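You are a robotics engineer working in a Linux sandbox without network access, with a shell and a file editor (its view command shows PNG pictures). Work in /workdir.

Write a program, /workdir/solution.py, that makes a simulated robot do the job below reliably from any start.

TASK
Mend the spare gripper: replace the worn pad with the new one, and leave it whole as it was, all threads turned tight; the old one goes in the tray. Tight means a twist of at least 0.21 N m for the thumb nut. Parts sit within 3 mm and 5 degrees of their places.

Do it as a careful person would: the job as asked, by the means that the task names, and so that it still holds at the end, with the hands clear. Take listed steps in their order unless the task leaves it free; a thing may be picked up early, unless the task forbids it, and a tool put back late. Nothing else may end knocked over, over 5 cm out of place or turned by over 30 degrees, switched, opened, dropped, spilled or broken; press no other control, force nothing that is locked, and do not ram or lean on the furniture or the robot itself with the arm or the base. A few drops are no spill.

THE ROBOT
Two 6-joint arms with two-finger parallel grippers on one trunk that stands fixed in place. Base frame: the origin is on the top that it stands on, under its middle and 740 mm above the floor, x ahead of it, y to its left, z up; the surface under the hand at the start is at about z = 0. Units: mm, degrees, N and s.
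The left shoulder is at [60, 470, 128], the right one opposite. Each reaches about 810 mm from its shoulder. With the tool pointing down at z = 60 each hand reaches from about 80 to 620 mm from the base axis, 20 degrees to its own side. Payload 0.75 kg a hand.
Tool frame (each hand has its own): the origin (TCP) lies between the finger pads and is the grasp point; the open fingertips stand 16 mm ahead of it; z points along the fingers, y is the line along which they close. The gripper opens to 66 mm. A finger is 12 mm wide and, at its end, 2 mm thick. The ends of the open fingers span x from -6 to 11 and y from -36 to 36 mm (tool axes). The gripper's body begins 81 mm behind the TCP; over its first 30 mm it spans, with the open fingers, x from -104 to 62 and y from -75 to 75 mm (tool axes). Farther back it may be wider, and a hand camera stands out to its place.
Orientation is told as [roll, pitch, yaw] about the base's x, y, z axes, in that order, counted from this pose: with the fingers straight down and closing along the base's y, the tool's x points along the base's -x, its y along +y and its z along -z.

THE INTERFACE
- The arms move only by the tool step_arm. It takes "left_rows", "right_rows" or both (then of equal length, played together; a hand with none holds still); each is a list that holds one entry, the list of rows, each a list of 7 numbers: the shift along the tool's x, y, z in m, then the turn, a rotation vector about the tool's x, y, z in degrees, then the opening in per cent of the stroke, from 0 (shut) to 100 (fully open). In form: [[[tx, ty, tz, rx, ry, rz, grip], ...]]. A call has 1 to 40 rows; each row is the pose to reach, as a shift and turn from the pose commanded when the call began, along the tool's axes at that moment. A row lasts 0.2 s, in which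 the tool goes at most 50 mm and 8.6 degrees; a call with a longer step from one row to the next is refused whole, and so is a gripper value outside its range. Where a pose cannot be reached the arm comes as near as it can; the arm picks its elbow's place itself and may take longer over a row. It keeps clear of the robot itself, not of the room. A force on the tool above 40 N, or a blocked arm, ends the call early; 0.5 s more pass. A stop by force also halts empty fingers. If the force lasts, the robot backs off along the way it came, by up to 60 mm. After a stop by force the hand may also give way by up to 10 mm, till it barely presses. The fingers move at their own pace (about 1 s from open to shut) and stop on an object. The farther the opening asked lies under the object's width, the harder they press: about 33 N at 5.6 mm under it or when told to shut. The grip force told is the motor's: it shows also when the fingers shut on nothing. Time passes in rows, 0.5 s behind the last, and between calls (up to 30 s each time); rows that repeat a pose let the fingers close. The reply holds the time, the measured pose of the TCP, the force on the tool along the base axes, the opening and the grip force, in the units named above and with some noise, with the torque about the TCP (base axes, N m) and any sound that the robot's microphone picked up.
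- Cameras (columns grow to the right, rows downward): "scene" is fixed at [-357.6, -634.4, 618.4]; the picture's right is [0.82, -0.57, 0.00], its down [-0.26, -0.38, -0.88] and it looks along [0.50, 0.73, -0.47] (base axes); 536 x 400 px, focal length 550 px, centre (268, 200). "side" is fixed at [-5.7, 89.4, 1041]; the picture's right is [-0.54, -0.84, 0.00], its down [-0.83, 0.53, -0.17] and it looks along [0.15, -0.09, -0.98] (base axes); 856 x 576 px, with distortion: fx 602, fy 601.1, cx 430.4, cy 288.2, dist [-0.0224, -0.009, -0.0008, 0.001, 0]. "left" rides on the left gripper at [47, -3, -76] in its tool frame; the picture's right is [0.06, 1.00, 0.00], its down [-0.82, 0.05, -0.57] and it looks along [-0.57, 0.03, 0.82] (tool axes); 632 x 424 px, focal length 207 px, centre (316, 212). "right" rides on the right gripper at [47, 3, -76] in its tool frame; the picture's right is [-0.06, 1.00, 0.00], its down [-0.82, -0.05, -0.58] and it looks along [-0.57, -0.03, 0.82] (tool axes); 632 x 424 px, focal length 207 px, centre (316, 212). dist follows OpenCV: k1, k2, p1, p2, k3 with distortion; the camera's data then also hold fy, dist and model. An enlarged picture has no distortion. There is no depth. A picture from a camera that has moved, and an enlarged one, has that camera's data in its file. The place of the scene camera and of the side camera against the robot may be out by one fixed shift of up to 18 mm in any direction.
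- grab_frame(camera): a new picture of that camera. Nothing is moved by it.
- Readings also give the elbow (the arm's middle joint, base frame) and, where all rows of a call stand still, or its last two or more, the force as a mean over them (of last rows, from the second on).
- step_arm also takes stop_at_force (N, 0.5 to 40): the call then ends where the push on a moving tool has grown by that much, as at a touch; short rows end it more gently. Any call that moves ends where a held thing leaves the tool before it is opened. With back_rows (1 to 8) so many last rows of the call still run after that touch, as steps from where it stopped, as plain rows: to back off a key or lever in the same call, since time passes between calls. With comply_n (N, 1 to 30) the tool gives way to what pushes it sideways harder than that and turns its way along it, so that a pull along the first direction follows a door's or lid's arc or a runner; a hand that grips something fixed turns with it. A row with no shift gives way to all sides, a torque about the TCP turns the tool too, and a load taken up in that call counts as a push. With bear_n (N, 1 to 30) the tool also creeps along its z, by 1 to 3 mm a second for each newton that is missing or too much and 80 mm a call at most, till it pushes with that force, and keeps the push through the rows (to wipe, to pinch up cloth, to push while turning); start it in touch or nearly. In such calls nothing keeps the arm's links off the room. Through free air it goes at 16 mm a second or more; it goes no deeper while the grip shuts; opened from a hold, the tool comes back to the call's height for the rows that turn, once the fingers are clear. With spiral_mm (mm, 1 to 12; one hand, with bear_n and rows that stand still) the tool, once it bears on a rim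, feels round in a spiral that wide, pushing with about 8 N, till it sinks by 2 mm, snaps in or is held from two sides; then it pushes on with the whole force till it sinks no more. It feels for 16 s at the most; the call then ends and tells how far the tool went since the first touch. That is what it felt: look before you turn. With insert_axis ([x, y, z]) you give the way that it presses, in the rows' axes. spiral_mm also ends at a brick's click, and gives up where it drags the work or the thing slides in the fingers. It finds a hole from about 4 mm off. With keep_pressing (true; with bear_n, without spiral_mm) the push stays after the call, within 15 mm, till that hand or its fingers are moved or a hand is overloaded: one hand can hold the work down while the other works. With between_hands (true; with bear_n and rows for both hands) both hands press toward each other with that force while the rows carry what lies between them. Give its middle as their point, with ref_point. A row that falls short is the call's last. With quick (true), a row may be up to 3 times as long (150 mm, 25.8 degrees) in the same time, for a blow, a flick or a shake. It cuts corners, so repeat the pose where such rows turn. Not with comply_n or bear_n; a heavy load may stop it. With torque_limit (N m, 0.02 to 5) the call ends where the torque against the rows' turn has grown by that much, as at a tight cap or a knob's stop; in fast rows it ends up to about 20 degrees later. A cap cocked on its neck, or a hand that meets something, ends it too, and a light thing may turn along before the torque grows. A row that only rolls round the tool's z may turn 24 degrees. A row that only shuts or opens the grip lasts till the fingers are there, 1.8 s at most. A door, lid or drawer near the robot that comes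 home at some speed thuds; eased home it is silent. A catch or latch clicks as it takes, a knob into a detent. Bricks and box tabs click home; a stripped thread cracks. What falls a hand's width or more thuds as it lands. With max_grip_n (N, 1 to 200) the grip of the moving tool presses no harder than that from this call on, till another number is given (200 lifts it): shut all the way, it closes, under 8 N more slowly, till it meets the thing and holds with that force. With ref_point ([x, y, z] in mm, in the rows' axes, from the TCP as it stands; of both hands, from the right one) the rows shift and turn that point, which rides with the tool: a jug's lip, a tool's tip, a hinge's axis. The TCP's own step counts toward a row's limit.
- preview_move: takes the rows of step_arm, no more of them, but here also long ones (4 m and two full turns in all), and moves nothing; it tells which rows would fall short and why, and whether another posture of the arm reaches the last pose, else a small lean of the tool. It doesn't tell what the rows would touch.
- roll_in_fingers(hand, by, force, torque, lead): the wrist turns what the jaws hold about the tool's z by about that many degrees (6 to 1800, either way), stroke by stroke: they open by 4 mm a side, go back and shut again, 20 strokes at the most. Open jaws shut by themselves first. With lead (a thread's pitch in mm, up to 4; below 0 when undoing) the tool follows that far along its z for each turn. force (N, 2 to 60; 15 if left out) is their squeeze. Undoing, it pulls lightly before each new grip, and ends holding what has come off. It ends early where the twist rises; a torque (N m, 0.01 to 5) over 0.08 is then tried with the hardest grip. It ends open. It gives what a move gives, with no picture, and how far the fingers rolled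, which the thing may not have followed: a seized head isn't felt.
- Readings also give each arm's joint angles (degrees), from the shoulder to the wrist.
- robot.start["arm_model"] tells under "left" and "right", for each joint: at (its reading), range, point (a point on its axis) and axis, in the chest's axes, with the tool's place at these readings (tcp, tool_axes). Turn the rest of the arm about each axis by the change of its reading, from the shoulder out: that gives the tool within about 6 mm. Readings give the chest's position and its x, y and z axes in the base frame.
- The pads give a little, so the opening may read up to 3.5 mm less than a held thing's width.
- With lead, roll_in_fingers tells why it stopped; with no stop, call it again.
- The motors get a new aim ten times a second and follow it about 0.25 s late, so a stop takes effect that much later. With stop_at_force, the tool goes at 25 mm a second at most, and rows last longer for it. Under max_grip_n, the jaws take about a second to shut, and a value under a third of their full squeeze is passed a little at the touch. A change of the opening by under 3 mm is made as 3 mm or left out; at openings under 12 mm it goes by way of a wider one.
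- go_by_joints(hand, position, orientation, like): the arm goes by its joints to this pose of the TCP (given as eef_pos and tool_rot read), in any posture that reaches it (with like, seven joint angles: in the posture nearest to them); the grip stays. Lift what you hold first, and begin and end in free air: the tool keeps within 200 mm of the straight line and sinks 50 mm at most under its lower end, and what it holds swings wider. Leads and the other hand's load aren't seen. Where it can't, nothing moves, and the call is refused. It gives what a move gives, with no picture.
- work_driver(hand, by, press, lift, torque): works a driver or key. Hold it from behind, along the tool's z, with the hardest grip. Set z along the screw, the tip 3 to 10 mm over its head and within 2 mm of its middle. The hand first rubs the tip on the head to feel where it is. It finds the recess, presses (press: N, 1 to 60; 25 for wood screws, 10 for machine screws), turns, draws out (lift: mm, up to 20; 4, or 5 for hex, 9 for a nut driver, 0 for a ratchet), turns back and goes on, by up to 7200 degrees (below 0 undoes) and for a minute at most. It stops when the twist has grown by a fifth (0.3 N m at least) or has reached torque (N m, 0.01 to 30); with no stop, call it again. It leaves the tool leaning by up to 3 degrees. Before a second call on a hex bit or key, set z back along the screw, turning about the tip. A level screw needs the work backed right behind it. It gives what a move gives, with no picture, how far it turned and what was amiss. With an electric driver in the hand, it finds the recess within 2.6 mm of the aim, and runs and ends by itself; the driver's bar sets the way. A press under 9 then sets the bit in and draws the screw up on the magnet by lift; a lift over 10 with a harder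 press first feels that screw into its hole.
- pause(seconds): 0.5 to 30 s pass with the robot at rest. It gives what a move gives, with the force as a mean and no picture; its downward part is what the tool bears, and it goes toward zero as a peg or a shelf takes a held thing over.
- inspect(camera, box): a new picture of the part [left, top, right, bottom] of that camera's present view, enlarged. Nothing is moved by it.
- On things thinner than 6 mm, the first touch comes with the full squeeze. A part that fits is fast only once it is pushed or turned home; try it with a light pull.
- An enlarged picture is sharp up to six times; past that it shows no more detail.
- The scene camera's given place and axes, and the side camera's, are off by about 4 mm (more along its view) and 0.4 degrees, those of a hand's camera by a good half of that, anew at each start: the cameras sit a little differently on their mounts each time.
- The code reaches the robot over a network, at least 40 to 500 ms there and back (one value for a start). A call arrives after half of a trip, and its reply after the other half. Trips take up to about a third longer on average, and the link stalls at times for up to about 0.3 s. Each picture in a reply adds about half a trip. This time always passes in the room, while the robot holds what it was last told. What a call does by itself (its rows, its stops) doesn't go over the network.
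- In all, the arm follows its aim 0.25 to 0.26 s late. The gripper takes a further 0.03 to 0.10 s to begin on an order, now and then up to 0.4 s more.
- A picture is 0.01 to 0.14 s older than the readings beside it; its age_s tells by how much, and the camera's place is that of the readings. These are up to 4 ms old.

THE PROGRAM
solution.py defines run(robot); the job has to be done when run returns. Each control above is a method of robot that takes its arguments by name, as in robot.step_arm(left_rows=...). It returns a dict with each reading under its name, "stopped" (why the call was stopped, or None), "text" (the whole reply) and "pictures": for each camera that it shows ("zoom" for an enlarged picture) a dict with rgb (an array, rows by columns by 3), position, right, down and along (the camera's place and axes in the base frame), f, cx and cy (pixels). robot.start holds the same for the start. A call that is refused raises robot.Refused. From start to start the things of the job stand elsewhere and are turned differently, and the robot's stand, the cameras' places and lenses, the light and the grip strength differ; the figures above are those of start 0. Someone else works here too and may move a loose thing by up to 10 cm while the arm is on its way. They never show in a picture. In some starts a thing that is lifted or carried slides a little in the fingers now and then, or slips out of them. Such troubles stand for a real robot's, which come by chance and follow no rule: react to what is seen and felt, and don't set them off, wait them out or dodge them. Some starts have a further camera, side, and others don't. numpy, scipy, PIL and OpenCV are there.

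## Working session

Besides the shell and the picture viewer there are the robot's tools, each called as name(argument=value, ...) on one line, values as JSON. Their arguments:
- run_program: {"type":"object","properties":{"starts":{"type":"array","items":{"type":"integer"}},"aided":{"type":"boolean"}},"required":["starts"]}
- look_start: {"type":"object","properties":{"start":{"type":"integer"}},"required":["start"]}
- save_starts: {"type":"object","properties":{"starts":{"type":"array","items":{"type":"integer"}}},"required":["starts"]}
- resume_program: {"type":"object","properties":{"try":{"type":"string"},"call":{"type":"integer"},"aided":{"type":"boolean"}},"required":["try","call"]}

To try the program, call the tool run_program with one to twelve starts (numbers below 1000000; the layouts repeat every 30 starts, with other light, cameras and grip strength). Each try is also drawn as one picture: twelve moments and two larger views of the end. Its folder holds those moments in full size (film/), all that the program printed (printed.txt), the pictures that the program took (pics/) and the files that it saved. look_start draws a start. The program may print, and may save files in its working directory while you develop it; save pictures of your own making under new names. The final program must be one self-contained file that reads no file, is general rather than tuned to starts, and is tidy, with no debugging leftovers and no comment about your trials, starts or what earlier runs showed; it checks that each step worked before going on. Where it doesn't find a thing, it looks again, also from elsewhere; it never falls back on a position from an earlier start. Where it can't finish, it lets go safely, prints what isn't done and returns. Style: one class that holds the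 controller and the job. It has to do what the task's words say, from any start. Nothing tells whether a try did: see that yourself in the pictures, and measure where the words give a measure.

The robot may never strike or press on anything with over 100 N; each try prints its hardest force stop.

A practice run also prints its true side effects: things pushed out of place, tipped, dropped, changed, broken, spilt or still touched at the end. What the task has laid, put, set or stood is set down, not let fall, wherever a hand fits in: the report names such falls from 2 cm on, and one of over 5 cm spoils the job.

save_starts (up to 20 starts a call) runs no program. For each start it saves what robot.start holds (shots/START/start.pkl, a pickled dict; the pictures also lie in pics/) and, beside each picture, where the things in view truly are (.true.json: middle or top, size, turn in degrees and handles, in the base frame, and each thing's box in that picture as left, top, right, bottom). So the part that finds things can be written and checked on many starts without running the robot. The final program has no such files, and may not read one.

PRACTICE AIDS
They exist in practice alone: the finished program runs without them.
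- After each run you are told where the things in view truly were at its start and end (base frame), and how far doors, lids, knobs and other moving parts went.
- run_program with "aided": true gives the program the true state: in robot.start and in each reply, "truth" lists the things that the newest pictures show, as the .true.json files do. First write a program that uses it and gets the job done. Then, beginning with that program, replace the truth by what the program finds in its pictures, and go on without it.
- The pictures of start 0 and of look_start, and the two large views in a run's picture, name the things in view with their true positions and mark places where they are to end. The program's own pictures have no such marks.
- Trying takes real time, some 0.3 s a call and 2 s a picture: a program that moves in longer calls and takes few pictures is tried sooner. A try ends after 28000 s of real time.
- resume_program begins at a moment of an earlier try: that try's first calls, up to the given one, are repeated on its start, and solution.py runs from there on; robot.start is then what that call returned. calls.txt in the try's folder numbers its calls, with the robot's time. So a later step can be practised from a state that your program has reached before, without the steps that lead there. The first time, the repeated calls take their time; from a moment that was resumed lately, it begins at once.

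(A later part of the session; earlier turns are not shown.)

```bash
cd /workdir && cat src/a_geom.py src/c_arm.py src/z_run.py
```

```text
"""Mend the spare gripper: swap its worn pad for the new one.

Lengths are in mm and angles in degrees; a pose is a 4 x 4 matrix in the base frame.
The arms' readings are off by millimetres and degrees, so every part is located by fitting
its known shape to a hand camera's picture, and the hand moves relative to what it has seen.
"""
import itertools
from contextlib import contextmanager, suppress

import cv2
import numpy as np
from scipy.ndimage import gaussian_filter1d, map_coordinates
from scipy.optimize import least_squares
from scipy.spatial import ConvexHull
from scipy.spatial.transform import Rotation


# ---------------------------------------------------------------- poses

def pose(position=(0, 0, 0), turn=(0, 0, 0)):
    """The pose at a position, turned by a rotation vector or matrix."""
    T = np.eye(4)
    T[:3, :3] = turn if np.ndim(turn) == 2 else cv2.Rodrigues(np.radians(np.asarray(turn, float)))[0]
    T[:3, 3] = position
    return T


def level(position, yaw=0.0):
    return pose(position, (0, 0, yaw))


def inv(T):
    return pose(-T[:3, :3].T @ T[:3, 3], T[:3, :3].T)


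def apply(T, points):
    return np.asarray(points, float) @ T[:3, :3].T + T[:3, 3]


def rotvec(R):
    return Rotation.from_matrix(R[:3, :3]).as_rotvec(degrees=True)


def gap(A, B):
    """The shift and turn that lead from pose B to pose A."""
    return np.r_[A[:3, 3] - B[:3, 3], rotvec(A[:3, :3] @ B[:3, :3].T)]


def twist(v, centre):
    """The small motion v (shift, turn) about a centre."""
    return pose(centre + v[:3], v[3:]) @ pose(-centre)


def yaw_of(T):
    return np.degrees(np.arctan2(-T[0, 1], T[1, 1]))


def tilt_of(T):
    return np.degrees(np.arccos(np.clip(T[2, 2], -1, 1)))


def raised(T, height):
    return pose((0, 0, height)) @ T


def at_height(T, z):
    return raised(T, z - T[2, 3])


def eased(count):
    """Steps from 0 to 1 that begin and end gently."""
    t = np.linspace(0, 1, count + 1)
    return t * t * (3 - 2 * t)


DOWN = pose(turn=(0, 180, 0))


def downward(position, yaw):
    """The tool pose with the fingers straight down."""
    return level(position, yaw) @ DOWN


# ---------------------------------------------------------------- shapes

PAINTS = {"blue": (19, 45, 80), "brass": (100, 72, 25), "orange": (165, 80, 20), "brown": (72, 54, 40),
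          "red": (130, 30, 27), "table": (118, 103, 84), "steel": (120, 112, 106), "dark": (46, 42, 40),
          "black": (28, 25, 23), "finger": (30, 26, 22), "unknown": (0, 0, 0)}
PAINT = {name: i for i, name in enumerate(PAINTS)}
NO_POINTS = np.zeros((0, 3))


def hull(points, paint, edges=(), radius=0.0):
    """A convex solid. Its outline is looked for along edges, (start, end) pairs that are rounded by a radius."""
    points = np.asarray(points, float)
    samples, ways, radii = [NO_POINTS], [NO_POINTS], []
    for (a, b), r in zip(np.asarray(edges, float), np.broadcast_to(radius, len(edges))):
        length = np.linalg.norm(b - a)
        n = int(np.clip(length / 1.3, 1, 50))
        samples.append(a + np.outer((np.arange(n) + 0.5) / n, b - a))
        ways.append(np.tile((b - a) / length, (n, 1)))
        radii += [r] * n
    return {"planes": np.unique(ConvexHull(points).equations.round(6), axis=0), "paint": PAINT[paint],
            "corners": points, "samples": np.vstack(samples), "ways": np.vstack(ways), "radii": np.array(radii)}


def box(xs, ys, zs, paint, radius=0.0, traced=True):
    """A box whose edges are rounded by a radius."""
    core = np.sort([xs, ys, zs], axis=1) + np.array([radius, -radius])
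    corners = np.array([(x, y, z) for x in core[0] for y in core[1] for z in core[2]])
    edges = [(corners[i], corners[i | bit]) for i in range(8) for bit in (1, 2, 4) if not i & bit]
    if radius:
        outward = np.sign(corners - corners.mean(axis=0))[:, None] * np.vstack([np.eye(3), (1 - np.eye(3)) / 2 ** 0.5])
        corners = (corners[:, None] + radius * outward).reshape(-1, 3)
    return hull(corners, paint, edges if traced else (), radius)


def circle(count):
    angles = np.linspace(0, 2 * np.pi, count, endpoint=False)
    return np.c_[np.cos(angles), np.sin(angles), 0 * angles]


def cylinder(x, y, radius, zs, paint, traced=True):
    rims = [radius * circle(48 if radius > 6 else 16) + (x, y, z) for z in zs]
    edges = [(rim[i - 1], rim[i]) for rim in rims for i in range(len(rim))]
    sides = [[(x + hair, y + hair, z) for z in zs] for hair in (-0.01, 0.01)]
    return hull(np.vstack(rims), paint, *([edges + sides, [0] * len(edges) + [radius] * 2] if traced else []))


def moved(solids, T):
    back = inv(T)
    return [dict(s, planes=s["planes"] @ back, corners=apply(T, s["corners"]), samples=apply(T, s["samples"]),
                 ways=s["ways"] @ T[:3, :3].T) for s in solids]


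def points_on(solids):
    return np.vstack([points for s in solids for points in (s["corners"], s["samples"][::4])])


def above(solids, z):
    """The corners of what stands of upright solids above a height."""
    return [dict(corners=np.maximum(s["corners"], (-np.inf, -np.inf, z))) for s in solids
            if s["corners"][:, 2].max() > z]


def pad_shape(paint):
    """A pad with its T-shaped tenon towards -y."""
    return [box((-20, 20), (-10, 10), (0, 52), paint, 2.0), box((-7, 7), (-16, -10), (0, 24), paint),
            box((-13, 13), (-23, -16), (0, 24.5), paint, 0.5)]


# A part's origin is on its underside. "seat" is its place in the spare gripper's frame, whose origin is on the table
# under the stud of the worn jaw, with y towards the other jaw. "entry" above the seat, its "nose" meets the jaw.
# It is gripped at "grip" with the tool at one of "yaws" and the fingertips "bite" beyond that (tool axes).
# "rests" are the turns in which it can lie on the table; "area" bounds its silhouette (mm^2).
# A large thing's rough place is "doubt" times less sure than that of a small one.
# Turned by "twin" about its middle it has the same outline, and only its "holes" (y, radius) tell the two apart.
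PAD = {"size": (40, 20, 52), "middle": (0, -2, 25), "area": (450, 3800),
       "seat": (0, 50, 62), "entry": 26, "nose": (0, -19, 0), "grip": (0, 0, 37), "bite": (0, 0, 5),
       "yaws": (90, -90, 0, 180),
       "rests": [(0, 0, 0), (-90, 0, 0), (90, 0, 0), (115, 0, 0), (0, 90, 0), (0, -90, 0), (180, 0, 0)]}
PARTS = {
    "worn pad": dict(PAD, shape=pad_shape("brown"), colour="brown"),
    "new pad": dict(PAD, shape=pad_shape("orange"), colour="orange"),
    "keeper": {"shape": [box((-18, 18), (-26, 38), (0, 10), "blue")], "colour": "blue",
               "size": (36, 64, 10), "middle": (0, 6, 5), "area": (400, 3500),
               "seat": (0, 0, 88), "entry": 20, "nose": (0, 0, 0), "grip": (0, 6, 5), "bite": (0, 0, 1.5),
               "yaws": (90, -90), "rests": [(0, 0, 0)], "holes": [(0, 4.5), (-17, 3.5)], "twin": (0, 0, 180)},
    "nut": {"shape": [cylinder(0, 0, 14.7, (6.6, 17.5), "brass"), cylinder(0, 0, 8.8, (0, 6.6), "brass")],
            "colour": "brass", "size": (30, 30, 17.5), "middle": (0, 0, 12), "area": (300, 1300),
            "seat": (0, 0, 98), "entry": 10, "nose": (0, 0, 0), "grip": (0, 0, 12), "bite": (2.8, 0, 4),
            "yaws": range(-180, 180, 30), "rests": [(0, 0, 0), (43, 0, 0), (90, 0, 0), (180, 0, 0)],
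            "holes": [(0, 4.8)], "twin": (180, 0, 0)},
    "tray": {"shape": [box((-65, 65), (-55, 55), (0, 30), "red", 2.0)], "colour": "red",
             "middle": (0, 0, 15), "area": (4000, 24000), "rests": [(0, 0, 0)], "doubt": 3},
}
TRAY_WALLS = [box((-65, 65), (-55, 55), (0, 4), "red"),
              *(box(xs, ys, (0, 30), "red") for side in (-1, 1) for xs, ys in (
                  ((-65, 65), (side * 51, side * 55)), ((side * 61, side * 65), (-55, 55))))]
SPAN = 196
OTHER_JAW = level((0, SPAN, 0), 180)
JAW = [box((-20, 20), (-26, 26.3), (56, 88), "steel", 0.5),
       box((-17.5, 17.5), (26, 60), (56, 62), "steel", traced=False),
       *(box((side * inner, side * 20), ys, (62, 88), "steel") for side in (-1, 1)
         for inner, ys in ((13.3, (26.3, 35)), (7.3, (35, 40)))),
       cylinder(0, 0, 3.9, (88, 108), "steel", False), cylinder(0, -17, 3, (88, 95), "steel", False)]
BODY = [box((-50, 50), (-52, SPAN + 52), (0, 9), "black"), box((-35.5, 35.5), (-30, SPAN + 30), (9, 56), "dark", 3.0),
        box((22, 33.5), (-28, SPAN + 28), (56, 58), "steel"), box((-22, -33.5), (-28, SPAN + 28), (56, 58), "steel")]
TABLE = [box((-1500, 1500), (-1500, 1500), (-20, 0), "table", traced=False)]
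LOW_THINGS = box((-1500, 1500), (-1500, 1500), (-20, 45), "unknown", traced=False)
ROBOT = ([cylinder(0, 0, 52, (0, 65), "steel", False), cylinder(0, 0, 38, (0, 130), "unknown", False),
          cylinder(-5, 0, 28, (0, 400), "unknown", False)]
         + [cylinder(60, y, r, (0, z), "unknown", False) for y in (-470, 470) for r, z in ((112, 30), (80, 170))])
BEHIND_MAST = hull(np.vstack([ROBOT[2]["corners"] - (back, 0, 0) for back in (0, 900)]), "unknown")
LEAFLET = [hull([(x, y, z) for y in (-212, 212) for x, z in ((0, 0), (134, 266), (195, 0))], "unknown")]

PITCH, THREAD = 1.25, 8.0         # the nut's rise for a turn, and in all
JAW_MIDDLE = np.array([0, 30, 90.0])
GROUND_SHAPE = (70, 121)
GROUND = np.array([(x, y, 0.0) for x in range(-40, 660, 10) for y in range(-600, 610, 10)])

STROKE = 66.0
TIP = np.array([3.1, 0, 16])      # the middle of the fingertips' edge in the tool frame


def seated(names):
    return [s for name in names for s in moved(PARTS[name]["shape"], pose(PARTS[name]["seat"]))]


def rig_shape(names):
    """The spare gripper with the named parts on its worn jaw."""
    return BODY + JAW + seated(names) + moved(JAW + seated(("nut", "keeper", "new pad")), OTHER_JAW)


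def resting(name, turn, spot=(0, 0, 0), yaw=0.0):
    """The pose of a part that lies on a spot in one of its rests."""
    part, T = PARTS[name], level((0, 0, 0), yaw) @ pose(turn=turn)
    lowest = min(apply(T, s["corners"])[:, 2].min() for s in part["shape"])
    return pose(np.subtract(spot, (*apply(T, part["middle"])[:2], lowest))) @ T


def overturn(name, turn):
    """How far a part has to be turned to stand upright; a pad on its tenon has to go the long way round."""
    return round(360 - tilt_of(turn) if "pad" in name and turn[2, 1] > 0.5 else tilt_of(turn))


def tumbled(name, place):
    """Poses of a part with its middle at a place, turned every way that looks different."""
    tilts = np.arange(0, 91 if name == "keeper" else 181, 22.5)
    spins = [1 if name == "nut" else max(round(16 * np.sin(np.radians(tilt))), 1) for tilt in tilts]
    return [level(place, yaw) @ pose(turn=(0, tilt, 0)) @ level((0, 0, 0), 360 * k / count)
            @ pose(np.negative(PARTS[name]["middle"]))
            for tilt, count in zip(tilts, spins) for k in range(count)
            for yaw in np.arange(0, 1 if name == "nut" and tilt % 180 == 0 else 360, 22.5)]


def middle_of(name, T):
    return apply(T, PARTS[name]["middle"])


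def grasp(name, yaw=90, tilt=0):
    """A tool pose for gripping a part, in the part's frame."""
    return level(PARTS[name]["grip"], yaw) @ pose(turn=(0, 180 + tilt, 0)) @ pose(PARTS[name]["bite"] - TIP)


def finger_gap(name, hold):
    """How wide a part is between the fingers in a grasp."""
    return PARTS[name]["size"][np.abs(hold[:3, 1]).argmax()]


def finger_shape(opening):
    """What the fingers hide from their camera, in the tool frame."""
    blade = [(10, -0.5, 17), (-3, -0.5, 17), (10, 2.8, 17), (-3, 2.8, 17), (21, 3.5, -25), (21, 22, -25),
             (-33, 7, -54), (-33, 35, -54), (20, 7, -54), (20, 35, -54)]
    knuckle = [(x, y, z) for x in (-27, 30) for y in (7.5, 34) for z in (-47, -70)]
    return [hull((np.array(points) + (0, opening / 2, 0)) * (1, side, 1), "finger")
            for side in (-1, 1) for points in (blade, knuckle)]


def fingertip_shape(opening):
    """The exact ends of the fingers, in the tool frame."""
    corners = np.array([(8.3, 0, 16), (-1.75, 0, 16.1), (8.3, 1.62, 16), (-1.75, 1.62, 16.1),
                        (11.3, 9.2, 0), (-7.2, 1.5, 0), (11.3, 1.5, 0), (-7.2, 9.2, 0)]) + (0, opening / 2, 0)
    return [hull(tip, "finger", tip[[[0, 1], [2, 4], [1, 5]]]) for tip in (corners, corners * (1, -1, 1))]


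def hand_points(opening):
    """Points on the side of the gripper that faces the work, in the tool frame."""
    def grid(xs, ys, z):
        return [(x, y, z) for x in np.linspace(*xs, 9) for y in np.linspace(*ys, 7)]
    finger = [(x, side * (opening / 2 + y), z) for side in (-1, 1) for z, xs, ys in (
        (16, (-2, 8.5), (0, 2)), (8, (-5, 10), (1, 6)), (0, (-8, 12), (2, 9)), (-16, (-15, 17), (4, 16)),
        (-32, (-22, 21), (6, 23)), (-50, (-30, 28), (8, 32))) for x in xs for y in ys]
    return np.array(finger + grid((-45, 40), (-76, 76), -78) + grid((-105, -45), (-36, 36), -80)
                    + grid((40, 68), (-24, 24), -66), float)


def clears_table(goal, opening):
    """Whether the hand points down at a pose, and keeps off the table."""
    points = hand_points(opening)
    return goal[2, 2] < -0.6 and (apply(goal, points)[:, 2] > np.where(points[:, 2] < -20, 12, 1.5)).all()


def clearance(points, solids):
    """A lower bound of the distance between points and solids; below zero where they overlap."""
    return min((points @ s["planes"][:, :3].T + s["planes"][:, 3]).max(axis=1).min() for s in solids)



# ---------------------------------------------------------------- the controller and the job

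HANDS = ("left", "right")
JOINTS = [0, 1, 3, 4, 5, 6]
FRICTION = np.array([0.3, 0.5, 0.45, 0.1, 0.12, 0.35])    # about how far each joint stops short of its aim
ZERO_SPREAD = np.array([1.0, 1.5, 1.5, 2.5, 2.5, 2.5])    # about how far each joint's reading is off
ROW_LIMITS = (48, 8.3)                                    # the longest shift and turn in one row
SWEEP = 300                                               # the wrist's turn in one stroke
TIGHT, FIRM = 0.23, 0.3                                   # the nut's least and wanted twist (N m); 0.21 are asked for
STANDOFF = 48                                             # from how far the hand looks before it grips
OUTLOOKS = {hand: [downward((x, side * y, z), side * yaw) for x, y, z, yaw in (
    (220, 340, 330, 0), (300, 180, 340, 0), (150, 190, 350, 0), (230, 130, 320, 0), (60, 260, 350, 0),
    (220, 130, 300, -90), (330, 330, 340, -90))] for hand, side in zip(HANDS, (1, -1))}


class Trouble(Exception):
    """A step did not work."""


class Mender:
    def __init__(self, robot):
        self.robot, self.now = robot, dict(robot.start)
        self.chest = pose(self.now["chest position"], Rotation.from_matrix(self.now["chest axes"]).as_matrix().T)
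        self.model = self.now["arm_model"]
        self.zero = {hand: np.zeros(6) for hand in HANDS}
        self.lead = {hand: np.array([-FRICTION, FRICTION]) for hand in HANDS}
        self.aim = {hand: self.angles(hand) for hand in HANDS}
        self.opening = {hand: STROKE for hand in HANDS}
        self.lens, self.gain = self.now["pictures"], {hand: np.ones(3) for hand in HANDS}
        self.mount = {hand: inv(self.reading(hand)) @ camera_pose(self.lens[hand]) for hand in HANDS}
        self.gauged, self.sightings, self.vain, self.visits = set(), [], [], 0
        self.rig, self.main, self.leaflet, self.free = None, None, [], None
        self.on_rig, self.loose, self.held = ["worn pad", "keeper", "nut"], {}, {}
        self.active, self.sure, self.balked, self.rise, self.torque = "right", True, False, 0.0, 0.0

    def call(self, control, **arguments):
        try:
            reply = getattr(self.robot, control)(**arguments)
        except self.robot.Refused as refusal:
            raise Trouble(f"{control} was refused: {refusal}") from refusal
        self.now.update(reply)
        return reply

    # ------------------------------------------------------------ kinematics

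    def forward(self, hand, angles):
        """The tool's pose at joint angles, and its shift and turn for a degree of each joint."""
        model, T, hinges = self.model[hand], self.chest, []
        for j, angle in zip(JOINTS, angles):
            axis, point = np.divide(model["axis"][j], np.linalg.norm(model["axis"][j])), np.array(model["point"][j])
            hinges.append((T[:3, :3] @ axis, apply(T, point)))
            T = T @ twist(np.r_[0, 0, 0, axis * (angle - model["at"][j])], point)
        T = T @ pose(model["tcp"], Rotation.from_matrix(model["tool_axes"]).as_matrix().T)
        axes, points = np.array(hinges).transpose(1, 0, 2)
        return T, np.hstack([np.radians(np.cross(axes, T[:3, 3] - points)), axes]).T

    def solve(self, hand, goal, angles):
        """The joint angles near the given ones that put the tool at a pose, or None."""
        for _ in range(25):
            T, J = self.forward(hand, angles)
            miss = gap(goal, T)
            if np.abs(miss).max() < 2e-3:
                return angles
            step = np.linalg.lstsq(J, miss, rcond=None)[0]
            angles = angles + step / max(1, np.abs(step).max() / 25)
        return None

    def in_range(self, hand, angles, margin=2.0):
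        if angles is None:
            return False
        low, high = np.array(self.model[hand]["range"])[JOINTS].T
        read = angles - self.zero[hand]
        return bool(((read > low + margin) & (read < high - margin)).all())

    def reading(self, hand):
        turn = Rotation.from_euler("xyz", self.now[hand + "_tool_rot"], degrees=True).as_matrix()
        return pose(self.now[hand + "_eef_pos"], turn) @ DOWN

    def angles(self, hand):
        """The joint angles as read, to more digits than the reply gives."""
        rough = np.array(self.now[hand + "_joint angles"])[JOINTS]
        fine = self.solve(hand, self.reading(hand), rough)
        return rough if fine is None else fine

    def tool(self, hand):
        """The true pose of the tool."""
        return self.forward(hand, self.angles(hand) + self.zero[hand])[0]

    def path(self, hand, angles, goal, pace):
        """True joint angles along the straight way to a pose, at most pace mm apart; None if it is out of reach."""
        start = self.forward(hand, angles)[0]
        turn = goal[:3, :3] @ start[:3, :3].T
        yaw = np.degrees(np.arctan2(turn[1, 0] - turn[0, 1], turn[0, 0] + turn[1, 1]))
        shift, lean = goal[:3, 3] - start[:3, 3], rotvec(level((0, 0, 0), -yaw)[:3, :3] @ turn)
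        for yaw in (yaw, yaw - np.copysign(360, yaw)):
            count = int(1.5 * max(np.linalg.norm(shift) / pace, np.linalg.norm([*lean, yaw]) / 7.5)) + 1
            path = [angles]
            for t in eased(count)[1:]:
                T = level(start[:3, 3] + t * shift, t * yaw) @ pose(turn=t * lean) @ pose(turn=start[:3, :3])
                path.append(self.solve(hand, T, path[-1]))
                if not self.in_range(hand, path[-1], 0.5):
                    break
            else:
        return None

    # ------------------------------------------------------------ moving

    def play(self, hand, aims, **options):
        """Send joint aims as rows; returns why the call was stopped, or None."""
        aims = list(aims)
        while aims:
            aim, rows = self.aim[hand], []
            first = last = self.forward(hand, aim)[0]
            while aims and len(rows) < 40 and not (rows and np.linalg.norm(rows[-1][3:]) > 150):
                T = self.forward(hand, aims[0])[0]
                if (np.linalg.norm(gap(T, last).reshape(2, 3), axis=1) > ROW_LIMITS).any():
                    aims.insert(0, (aim + aims[0]) / 2)
                else:
                    aim, last, step = aims.pop(0), T, inv(first) @ T
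                    rows.append([*step[:3, 3] / 1000, *rotvec(step)])
            stopped = self.send(hand, rows, aim, **options)
            if stopped:
                return stopped
        return None

    def send(self, hand, rows, aim, **options):
        """Make one call of rows that ends at a joint aim, and check that what the hand held is still there."""
        rows = [[*map(float, row), 100 * self.opening[hand] / STROKE] for row in rows]
        stopped = self.call("step_arm", **{hand + "_rows": [rows]}, **options)["stopped"]
        self.active, self.aim[hand] = hand, aim
        if not stopped and np.linalg.norm(gap(self.forward(hand, aim)[0], self.reading(hand))[:3]) > 28:
            stopped = "it did not get where it was sent"
        if stopped or "bear_n" in options:
            self.take_up(hand)
        if hand in self.held and not self.holding(hand):
            raise Trouble(f"the {self.held.pop(hand)[0]} has slipped out of the fingers")
        return stopped

    def holding(self, hand):
        name, in_hand = self.held[hand]
        return self.now[hand + "_opening"] > min(finger_gap(name, inv(in_hand)) - 6, 15)

    def take_up(self, hand):
        """Go on from where the robot's own routine or stop has left the arm."""
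        self.aim[hand] = self.angles(hand)
        self.lead[hand] -= self.lead[hand].mean(axis=0)

    def follow(self, hand, path, **options):
        """Run through true joint angles, aiming beyond them by what each joint's friction takes."""
        back, ahead = self.lead[hand]
        ways = np.clip(np.diff(path, axis=0) * (len(path) - 1) / 0.05, -1, 1)
        for k in np.flatnonzero(~ways.any(axis=1)):
            ways[k] = ways[max(k - 1, 0)]
        aims = list(path[1:] - self.zero[hand] + (ahead + back) / 2 + ways * (ahead - back) / 2)
        return self.play(hand, aims + aims[-1:], **options), ways[-1]

    def run_free(self, hand, path):
        """Follow a path through free air, and learn from where the joints come to rest."""
        stopped, way = self.follow(hand, path)
        if stopped:
            raise Trouble(f"the {hand} arm was stopped: {stopped}")
        short = np.clip(path[-1] - self.zero[hand] - self.angles(hand), -0.5, 0.5)
        self.lead[hand] += short * abs(way) * (0.4 + 0.2 * np.array([-way, way]))

    def way_to(self, hand, goal, pace):
        path = self.path(hand, self.angles(hand) + self.zero[hand], goal, pace)
        if path is None:
            raise Trouble(f"the {hand} hand cannot reach {goal[:3, 3].round()}")
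        return path

    def move(self, hand, goal, pace=40.0):
        self.run_free(hand, self.way_to(hand, goal, pace))

    def settle(self, hand, goal, point=TIP, side=0.6, height=1.2, lean=0.9):
        """Bring a point of the tool close to its goal; the wrist, which sticks least, does the fine part."""
        for k in range(8):
            angles = self.angles(hand) + self.zero[hand]
            T, J = self.forward(hand, angles)
            J[:3] += np.radians(np.cross(J[3:].T, T[:3, :3] @ point)).T
            miss = gap(goal @ pose(point), T @ pose(point))
            if np.hypot(*miss[:2]) < side and abs(miss[2]) < height and np.abs(miss[3:]).max() < lean:
                return
            step = np.r_[0, 0, 0, np.linalg.solve(J[[0, 1, 5], 3:], miss[[0, 1, 5]])]
            rest = miss - J @ step
            if k < 6 and (abs(rest[2]) > height or np.abs(rest[3:]).max() > 0.9 * lean):
                step = np.linalg.solve(J, miss)
                step[:3] *= abs(step[:3]) > 0.12
                step[3:] = np.linalg.solve(J[[0, 1, 5], 3:], (miss - J[:, :3] @ step[:3])[[0, 1, 5]])
            step[3:] *= abs(step[3:]) > (0.18 * side, 0.18 * side, 0.4 * lean)
            # A joint cannot make a very small step, so the wrist first goes a little the other way.
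            run_up = np.r_[0, 0, 0, -np.sign(step[3:]) * np.maximum(0.6 - abs(step[3:]), 0)] * (abs(step) < 0.35)
            self.run_free(hand, angles + np.array([0 * step] + [run_up] * 2 * int(run_up.any()) + [step]))

    def bearing(self, hand):
        """The upward force on the tool."""
        return self.now[hand + "_wrist_force"][2]

    def down(self, hand):
        """Straight down, in the tool's axes."""
        return (-self.tool(hand)[2, :3]).tolist()

    def sink(self, hand, floor, force):
        """Let the shoulder alone lower the tool, which keeps it on its line, to a height or until it bears a force."""
        angles = self.angles(hand)
        drop = -1 / self.forward(hand, angles + self.zero[hand])[1][2, 1]
        aim = angles + self.lead[hand].mean(axis=0)
        aim[1] = self.aim[hand][1] + np.clip((aim[1] - self.aim[hand][1]) * np.sign(drop), 0, None) * np.sign(drop)
        for _ in range(int(max(self.tool(hand)[2, 3] - floor, 0) / 1.3) + 12):
            if self.tool(hand)[2, 3] < floor or self.bearing(hand) > force:
                break
            aim = aim + 1.3 * drop * np.eye(6)[1]
            if self.play(hand, [aim], stop_at_force=15):
                break

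    def lower(self, hand, goal, force):
        """Go straight down to just above a pose, and on until the tool bears a force."""
        if not self.follow(hand, self.way_to(hand, raised(goal, 2), 4), stop_at_force=15)[0]:
            self.sink(hand, goal[2, 3] - 10, force)

    def roll(self, hand, by, step=24, **options):
        """Turn the tool about its own axis, clockwise as seen from above."""
        count = max(int(np.ceil(abs(by) / step)), 1)
        aim = self.aim[hand] + np.r_[np.zeros(5), by * self.roll_sign(hand)]
        return self.send(hand, [[0, 0, 0, 0, 0, by * k / count] for k in range(1, count + 1)], aim, **options)

    def roll_sign(self, hand):
        return np.sign(np.dot(self.model[hand]["axis"][6], self.model[hand]["tool_axes"][2]))

    def set_fingers(self, hand, opening, **options):
        self.opening[hand] = opening
        self.play(hand, [self.aim[hand]] * 2, **options)
        return self.now[hand + "_opening"]


def run(robot):
    Mender(robot).run()
```

run_program(starts=[246,247,248,249,250,251,252,253,254,255,256,257])

```text
start 246: the program ran to its end; ended at 590 s after 321 calls; force stops 0; side effects: none; picture: runs/053_start246/film.png
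truly, at the start (base frame, mm): finger pad middle [170.0, 74.0, 88.0], turned 90.0 degrees; pad keeper middle [170.0, 112.0, 93.0], turned 90.0 degrees; new pad middle [165.0, 240.0, 26.0], turned -92.0 degrees; pad keeper middle [170.0, -72.0, 93.0], turned -90.0 degrees; thumb nut middle [170.0, 118.0, 107.0], turned -90.0 degrees; thumb nut middle [170.0, -78.0, 107.0], turned -90.0 degrees; worn pad middle [170.0, -34.0, 88.0], turned -90.0 degrees; scrap tray top [74.0, -249.0, 4.0], turned -60.0 degrees; leaflet middle [400.0, 33.0, 133.0], turned -100.0 degrees; tray middle [74.0, -249.0, 15.0], turned -60.0 degrees
truly, at the end (base frame, mm): finger pad middle [170.0, 74.0, 88.0], turned 90.0 degrees; pad keeper middle [170.0, 112.0, 93.0], turned 90.0 degrees; new pad middle [170.0, -35.0, 88.0], turned -90.0 degrees; pad keeper middle [170.0, -72.0, 93.0], turned -90.0 degrees; thumb nut middle [170.0, 118.0, 107.0], turned -90.0 degrees; thumb nut middle [170.0, -78.0, 107.0], turned 155.0 degrees; worn pad middle [80.0, -249.0, 30.0], turned 29.0 degrees; scrap tray top [74.0, -249.0, 4.0], turned -60.0 degrees; tray middle [74.0, -249.0, 15.0], turned -60.0 degrees; leaflet middle [400.0, 33.0, 133.0], turned -100.0 degrees
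Trying again: the nut has slipped out of the fingers.
The new pad is in, the nut is tight (0.31 N m) and the worn pad is in the tray.

start 247: the program ran to its end; ended at 513 s after 315 calls; force stops 0; side effects: none; picture: runs/053_start247/film.png
truly, at the start (base frame, mm): finger pad middle [220.0, 24.0, 88.0], turned 90.0 degrees; pad keeper middle [220.0, 62.0, 93.0], turned 90.0 degrees; new pad middle [143.0, 205.0, 26.0], turned -153.0 degrees; pad keeper middle [220.0, -122.0, 93.0], turned -90.0 degrees; thumb nut middle [220.0, 68.0, 107.0], turned -90.0 degrees; thumb nut middle [220.0, -128.0, 107.0], turned -90.0 degrees; worn pad middle [220.0, -84.0, 88.0], turned -90.0 degrees; scrap tray top [228.0, -307.0, 4.0], turned -93.0 degrees; leaflet middle [448.0, -55.0, 133.0], turned -88.0 degrees; tray middle [228.0, -307.0, 15.0], turned -93.0 degrees
truly, at the end (base frame, mm): finger pad middle [220.0, 24.0, 88.0], turned 90.0 degrees; pad keeper middle [220.0, 62.0, 93.0], turned 90.0 degrees; new pad middle [220.0, -85.0, 88.0], turned -90.0 degrees; pad keeper middle [220.0, -122.0, 93.0], turned -90.0 degrees; thumb nut middle [220.0, 68.0, 107.0], turned -90.0 degrees; thumb nut middle [220.0, -128.0, 107.0], turned -66.0 degrees; worn pad middle [231.0, -306.0, 30.0], turned -2.0 degrees; scrap tray top [228.0, -307.0, 4.0], turned -93.0 degrees; tray middle [228.0, -307.0, 15.0], turned -93.0 degrees; leaflet middle [448.0, -55.0, 133.0], turned -88.0 degrees
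The new pad is in, the nut is tight (0.33 N m) and the worn pad is in the tray.

start 248: the program ran to its end; ended at 884 s after 438 calls; force stops 0; side effects: none; picture: runs/053_start248/film.png
truly, at the start (base frame, mm): finger pad middle [170.0, 74.0, 88.0], turned 90.0 degrees; pad keeper middle [170.0, 112.0, 93.0], turned 90.0 degrees; new pad middle [16.0, 321.0, 26.0], turned 97.0 degrees; pad keeper middle [170.0, -72.0, 93.0], turned -90.0 degrees; thumb nut middle [170.0, 118.0, 107.0], turned -90.0 degrees; thumb nut middle [170.0, -78.0, 107.0], turned -90.0 degrees; worn pad middle [170.0, -34.0, 88.0], turned -90.0 degrees; scrap tray top [56.0, -265.0, 4.0], turned -102.0 degrees; leaflet middle [451.0, -55.0, 133.0], turned -93.0 degrees; tray middle [56.0, -265.0, 15.0], turned -102.0 degrees; work gloves middle [502.0, 459.0, 13.0], turned -102.0 degrees
truly, at the end (base frame, mm): finger pad middle [170.0, 74.0, 88.0], turned 90.0 degrees; pad keeper middle [170.0, 112.0, 93.0], turned 90.0 degrees; new pad middle [170.0, -35.0, 88.0], turned -90.0 degrees; pad keeper middle [169.0, -72.0, 93.0], turned -90.0 degrees; thumb nut middle [170.0, 118.0, 107.0], turned -90.0 degrees; thumb nut middle [170.0, -78.0, 107.0], turned 94.0 degrees; worn pad middle [64.0, -267.0, 30.0], turned -13.0 degrees; scrap tray top [56.0, -265.0, 4.0], turned -102.0 degrees; tray middle [56.0, -265.0, 15.0], turned -102.0 degrees; leaflet middle [451.0, -55.0, 133.0], turned -93.0 degrees; work gloves middle [502.0, 459.0, 13.0], turned -102.0 degrees
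Trying again: the nut has slipped out of the fingers.
Trying again: the new pad has slipped out of the fingers.
Trying again: the new pad has slipped out of the fingers.
Trying again: the new pad does not go down to its seat.
The new pad is in, the nut is tight (0.30 N m) and the worn pad is in the tray.

start 249: the program ran to its end; ended at 611 s after 348 calls; force stops 0; side effects: none; picture: runs/053_start249/film.png
truly, at the start (base frame, mm): finger pad middle [270.0, 24.0, 88.0], turned 90.0 degrees; pad keeper middle [270.0, 62.0, 93.0], turned 90.0 degrees; new pad middle [150.0, -66.0, 26.0], turned -10.0 degrees; pad keeper middle [270.0, -122.0, 93.0], turned -90.0 degrees; thumb nut middle [270.0, 68.0, 107.0], turned -90.0 degrees; thumb nut middle [270.0, -128.0, 107.0], turned -90.0 degrees; worn pad middle [270.0, -84.0, 88.0], turned -90.0 degrees; scrap tray top [222.0, -309.0, 4.0], turned -77.0 degrees; tray middle [222.0, -309.0, 15.0], turned -77.0 degrees; leaflet middle [486.0, -115.0, 133.0], turned -81.0 degrees
truly, at the end (base frame, mm): finger pad middle [270.0, 24.0, 88.0], turned 90.0 degrees; pad keeper middle [270.0, 62.0, 93.0], turned 90.0 degrees; new pad middle [270.0, -84.0, 88.0], turned -90.0 degrees; pad keeper middle [270.0, -122.0, 93.0], turned -90.0 degrees; thumb nut middle [270.0, 68.0, 107.0], turned -90.0 degrees; thumb nut middle [270.0, -128.0, 107.0], turned -179.0 degrees; worn pad middle [229.0, -308.0, 30.0], turned 13.0 degrees; scrap tray top [222.0, -309.0, 4.0], turned -77.0 degrees; tray middle [222.0, -309.0, 15.0], turned -77.0 degrees; leaflet middle [486.0, -115.0, 133.0], turned -81.0 degrees
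Trying again: the keeper has slipped out of the fingers.
The new pad is in, the nut is tight (0.33 N m) and the worn pad is in the tray.

start 250: the program ran to its end; ended at 665 s after 377 calls; force stops 0; side effects: none; picture: runs/053_start250/film.png
truly, at the start (base frame, mm): finger pad middle [220.0, 74.0, 88.0], turned 90.0 degrees; pad keeper middle [220.0, 112.0, 93.0], turned 90.0 degrees; new pad middle [124.0, 178.0, 26.0], turned -94.0 degrees; pad keeper middle [220.0, -72.0, 93.0], turned -90.0 degrees; thumb nut middle [220.0, 118.0, 107.0], turned -90.0 degrees; thumb nut middle [220.0, -78.0, 107.0], turned -90.0 degrees; worn pad middle [220.0, -34.0, 88.0], turned -90.0 degrees; scrap tray top [122.0, -177.0, 4.0], turned -56.0 degrees; leaflet middle [453.0, -9.0, 133.0], turned -92.0 degrees; tray middle [122.0, -177.0, 15.0], turned -56.0 degrees
truly, at the end (base frame, mm): finger pad middle [220.0, 74.0, 88.0], turned 90.0 degrees; pad keeper middle [220.0, 112.0, 93.0], turned 90.0 degrees; new pad middle [220.0, -35.0, 88.0], turned -90.0 degrees; pad keeper middle [220.0, -72.0, 93.0], turned -90.0 degrees; thumb nut middle [220.0, 118.0, 107.0], turned -90.0 degrees; thumb nut middle [220.0, -78.0, 107.0], turned -57.0 degrees; worn pad middle [129.0, -173.0, 30.0], turned 34.0 degrees; scrap tray top [122.0, -177.0, 4.0], turned -56.0 degrees; tray middle [122.0, -177.0, 15.0], turned -56.0 degrees
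Trying again: the new pad has slipped out of the fingers.
Trying again: the new pad has slipped out of the fingers.
The new pad is in, the nut is tight (0.31 N m) and the worn pad is in the tray.

start 251: the program ran to its end; ended at 650 s after 356 calls; force stops 0; side effects: none; picture: runs/053_start251/film.png
truly, at the start (base frame, mm): finger pad middle [320.0, 74.0, 88.0], turned 90.0 degrees; pad keeper middle [320.0, 112.0, 93.0], turned 90.0 degrees; new pad middle [116.0, 183.0, 26.0], turned -141.0 degrees; pad keeper middle [320.0, -72.0, 93.0], turned -90.0 degrees; thumb nut middle [320.0, 118.0, 107.0], turned -90.0 degrees; thumb nut middle [320.0, -78.0, 107.0], turned -90.0 degrees; worn pad middle [320.0, -34.0, 88.0], turned -90.0 degrees; scrap tray top [320.0, -236.0, 4.0], turned -90.0 degrees; tray middle [320.0, -236.0, 15.0], turned -90.0 degrees; leaflet middle [594.0, -39.0, 133.0], turned -79.0 degrees
truly, at the end (base frame, mm): finger pad middle [320.0, 74.0, 88.0], turned 90.0 degrees; pad keeper middle [320.0, 112.0, 93.0], turned 90.0 degrees; new pad middle [320.0, -35.0, 88.0], turned -90.0 degrees; pad keeper middle [320.0, -72.0, 93.0], turned -90.0 degrees; thumb nut middle [320.0, 118.0, 107.0], turned -90.0 degrees; thumb nut middle [320.0, -78.0, 107.0], turned -163.0 degrees; worn pad middle [325.0, -235.0, 30.0], turned 0.0 degrees; scrap tray top [320.0, -236.0, 4.0], turned -90.0 degrees; tray middle [320.0, -236.0, 15.0], turned -90.0 degrees
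Trying again: the keeper has slipped out of the fingers.
The new pad is in, the nut is tight (0.32 N m) and the worn pad is in the tray.

start 252: the program ran to its end; ended at 680 s after 343 calls; force stops 0; side effects: none; picture: runs/053_start252/film.png
truly, at the start (base frame, mm): finger pad middle [270.0, 124.0, 88.0], turned 90.0 degrees; pad keeper middle [270.0, 162.0, 93.0], turned 90.0 degrees; new pad middle [140.0, 55.0, 26.0], turned 31.0 degrees; pad keeper middle [270.0, -22.0, 93.0], turned -90.0 degrees; thumb nut middle [270.0, 168.0, 107.0], turned -90.0 degrees; thumb nut middle [270.0, -28.0, 107.0], turned -90.0 degrees; worn pad middle [270.0, 16.0, 88.0], turned -90.0 degrees; scrap tray top [279.0, -213.0, 4.0], turned -107.0 degrees; leaflet middle [496.0, -54.0, 133.0], turned -86.0 degrees; tray middle [279.0, -213.0, 15.0], turned -107.0 degrees
truly, at the end (base frame, mm): finger pad middle [270.0, 124.0, 88.0], turned 90.0 degrees; pad keeper middle [270.0, 162.0, 93.0], turned 90.0 degrees; new pad middle [270.0, 16.0, 88.0], turned -90.0 degrees; pad keeper middle [270.0, -22.0, 93.0], turned -90.0 degrees; thumb nut middle [270.0, 168.0, 107.0], turned -90.0 degrees; thumb nut middle [270.0, -28.0, 107.0], turned -60.0 degrees; worn pad middle [281.0, -212.0, 30.0], turned -17.0 degrees; scrap tray top [279.0, -213.0, 4.0], turned -107.0 degrees; tray middle [279.0, -213.0, 15.0], turned -107.0 degrees
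The new pad is in, the nut is tight (0.35 N m) and the worn pad is in the tray.

start 253: the program ran to its end; ended at 705 s after 343 calls; force stops 0; side effects: none; picture: runs/053_start253/film.png
truly, at the start (base frame, mm): finger pad middle [270.0, 124.0, 88.0], turned 90.0 degrees; pad keeper middle [270.0, 162.0, 93.0], turned 90.0 degrees; new pad middle [108.0, 55.0, 26.0], turned -121.0 degrees; pad keeper middle [270.0, -22.0, 93.0], turned -90.0 degrees; thumb nut middle [270.0, 168.0, 107.0], turned -90.0 degrees; thumb nut middle [270.0, -28.0, 107.0], turned -90.0 degrees; worn pad middle [270.0, 16.0, 88.0], turned -90.0 degrees; scrap tray top [236.0, -203.0, 4.0], turned -60.0 degrees; leaflet middle [511.0, -21.0, 133.0], turned -93.0 degrees; tray middle [236.0, -203.0, 15.0], turned -60.0 degrees
truly, at the end (base frame, mm): finger pad middle [270.0, 124.0, 88.0], turned 90.0 degrees; pad keeper middle [270.0, 162.0, 93.0], turned 90.0 degrees; new pad middle [270.0, 16.0, 88.0], turned -90.0 degrees; pad keeper middle [270.0, -22.0, 93.0], turned -90.0 degrees; thumb nut middle [270.0, 168.0, 107.0], turned -90.0 degrees; thumb nut middle [270.0, -28.0, 107.0], turned -62.0 degrees; worn pad middle [241.0, -198.0, 30.0], turned 29.0 degrees; scrap tray top [236.0, -202.0, 4.0], turned -60.0 degrees; tray middle [236.0, -202.0, 15.0], turned -60.0 degrees
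The new pad is in, the nut is tight (0.34 N m) and the worn pad is in the tray.

start 254: the program ran to its end; ended at 571 s after 319 calls; force stops 0; side effects: none; picture: runs/053_start254/film.png
truly, at the start (base frame, mm): finger pad middle [220.0, 124.0, 88.0], turned 90.0 degrees; pad keeper middle [220.0, 162.0, 93.0], turned 90.0 degrees; new pad middle [260.0, 379.0, 26.0], turned 164.0 degrees; pad keeper middle [220.0, -22.0, 93.0], turned -90.0 degrees; thumb nut middle [220.0, 168.0, 107.0], turned -90.0 degrees; thumb nut middle [220.0, -28.0, 107.0], turned -90.0 degrees; worn pad middle [220.0, 16.0, 88.0], turned -90.0 degrees; scrap tray top [139.0, -194.0, 4.0], turned -65.0 degrees; work gloves middle [552.0, 509.0, 13.0], turned -102.0 degrees; leaflet middle [464.0, 77.0, 133.0], turned -82.0 degrees; tray middle [139.0, -194.0, 15.0], turned -65.0 degrees
truly, at the end (base frame, mm): finger pad middle [220.0, 124.0, 88.0], turned 90.0 degrees; pad keeper middle [220.0, 162.0, 93.0], turned 90.0 degrees; new pad middle [220.0, 15.0, 88.0], turned -90.0 degrees; pad keeper middle [220.0, -22.0, 93.0], turned -90.0 degrees; thumb nut middle [220.0, 168.0, 107.0], turned -90.0 degrees; thumb nut middle [220.0, -28.0, 107.0], turned -63.0 degrees; worn pad middle [145.0, -194.0, 30.0], turned 25.0 degrees; scrap tray top [139.0, -194.0, 4.0], turned -65.0 degrees; tray middle [139.0, -194.0, 15.0], turned -65.0 degrees; leaflet middle [464.0, 77.0, 133.0], turned -82.0 degrees
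The new pad is in, the nut is tight (0.31 N m) and the worn pad is in the tray.

start 255: the program ran to its end; ended at 591 s after 358 calls; force stops 0; side effects: none; picture: runs/053_start255/film.png
truly, at the start (base frame, mm): finger pad middle [270.0, 124.0, 88.0], turned 90.0 degrees; pad keeper middle [270.0, 162.0, 93.0], turned 90.0 degrees; new pad middle [147.0, 136.0, 26.0], turned -134.0 degrees; pad keeper middle [270.0, -22.0, 93.0], turned -90.0 degrees; thumb nut middle [270.0, 168.0, 107.0], turned -90.0 degrees; thumb nut middle [270.0, -28.0, 107.0], turned -90.0 degrees; worn pad middle [270.0, 16.0, 88.0], turned -90.0 degrees; scrap tray top [155.0, -194.0, 4.0], turned -119.0 degrees; tray middle [155.0, -194.0, 15.0], turned -119.0 degrees; leaflet middle [572.0, 40.0, 133.0], turned -79.0 degrees
truly, at the end (base frame, mm): finger pad middle [270.0, 124.0, 88.0], turned 90.0 degrees; pad keeper middle [270.0, 162.0, 93.0], turned 90.0 degrees; new pad middle [270.0, 15.0, 88.0], turned -90.0 degrees; pad keeper middle [270.0, -22.0, 93.0], turned -90.0 degrees; thumb nut middle [270.0, 168.0, 107.0], turned -90.0 degrees; thumb nut middle [270.0, -28.0, 107.0], turned 121.0 degrees; worn pad middle [159.0, -197.0, 30.0], turned -29.0 degrees; scrap tray top [155.0, -194.0, 4.0], turned -119.0 degrees; tray middle [155.0, -194.0, 15.0], turned -119.0 degrees
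The new pad is in, the nut is tight (0.30 N m) and the worn pad is in the tray.

start 256: the program ran to its end; ended at 560 s after 334 calls; force stops 0; side effects: none; picture: runs/053_start256/film.png
truly, at the start (base frame, mm): finger pad middle [270.0, 74.0, 88.0], turned 90.0 degrees; pad keeper middle [270.0, 112.0, 93.0], turned 90.0 degrees; new pad middle [215.0, 257.0, 26.0], turned 124.0 degrees; pad keeper middle [270.0, -72.0, 93.0], turned -90.0 degrees; thumb nut middle [270.0, 118.0, 107.0], turned -90.0 degrees; thumb nut middle [270.0, -78.0, 107.0], turned -90.0 degrees; worn pad middle [270.0, -34.0, 88.0], turned -90.0 degrees; scrap tray top [265.0, -290.0, 4.0], turned -72.0 degrees; tray middle [265.0, -290.0, 15.0], turned -72.0 degrees; leaflet middle [572.0, -35.0, 133.0], turned -94.0 degrees
truly, at the end (base frame, mm): finger pad middle [270.0, 74.0, 88.0], turned 90.0 degrees; pad keeper middle [270.0, 112.0, 93.0], turned 90.0 degrees; new pad middle [270.0, -35.0, 88.0], turned -90.0 degrees; pad keeper middle [270.0, -72.0, 93.0], turned -90.0 degrees; thumb nut middle [270.0, 118.0, 107.0], turned -90.0 degrees; thumb nut middle [270.0, -78.0, 107.0], turned -70.0 degrees; worn pad middle [269.0, -285.0, 30.0], turned 19.0 degrees; scrap tray top [265.0, -290.0, 4.0], turned -72.0 degrees; tray middle [265.0, -290.0, 15.0], turned -72.0 degrees
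The new pad is in, the nut is tight (0.32 N m) and the worn pad is in the tray.

start 257: the program ran to its end; ended at 585 s after 342 calls; force stops 0; side effects: none; picture: runs/053_start257/film.png
truly, at the start (base frame, mm): finger pad middle [270.0, 124.0, 88.0], turned 90.0 degrees; pad keeper middle [270.0, 162.0, 93.0], turned 90.0 degrees; new pad middle [351.0, 5.0, 26.0], turned 169.0 degrees; pad keeper middle [270.0, -22.0, 93.0], turned -90.0 degrees; thumb nut middle [270.0, 168.0, 107.0], turned -90.0 degrees; thumb nut middle [270.0, -28.0, 107.0], turned -90.0 degrees; worn pad middle [270.0, 16.0, 88.0], turned -90.0 degrees; scrap tray top [163.0, -220.0, 4.0], turned -104.0 degrees; leaflet middle [501.0, 7.0, 133.0], turned -89.0 degrees; tray middle [163.0, -220.0, 15.0], turned -104.0 degrees
truly, at the end (base frame, mm): finger pad middle [270.0, 124.0, 88.0], turned 90.0 degrees; pad keeper middle [270.0, 162.0, 93.0], turned 90.0 degrees; new pad middle [270.0, 16.0, 88.0], turned -90.0 degrees; pad keeper middle [270.0, -22.0, 93.0], turned -90.0 degrees; thumb nut middle [270.0, 168.0, 107.0], turned -90.0 degrees; thumb nut middle [270.0, -28.0, 107.0], turned -118.0 degrees; worn pad middle [168.0, -221.0, 30.0], turned -15.0 degrees; scrap tray top [163.0, -220.0, 4.0], turned -104.0 degrees; tray middle [163.0, -220.0, 15.0], turned -104.0 degrees
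The new pad is in, the nut is tight (0.35 N m) and the worn pad is in the tray.
```

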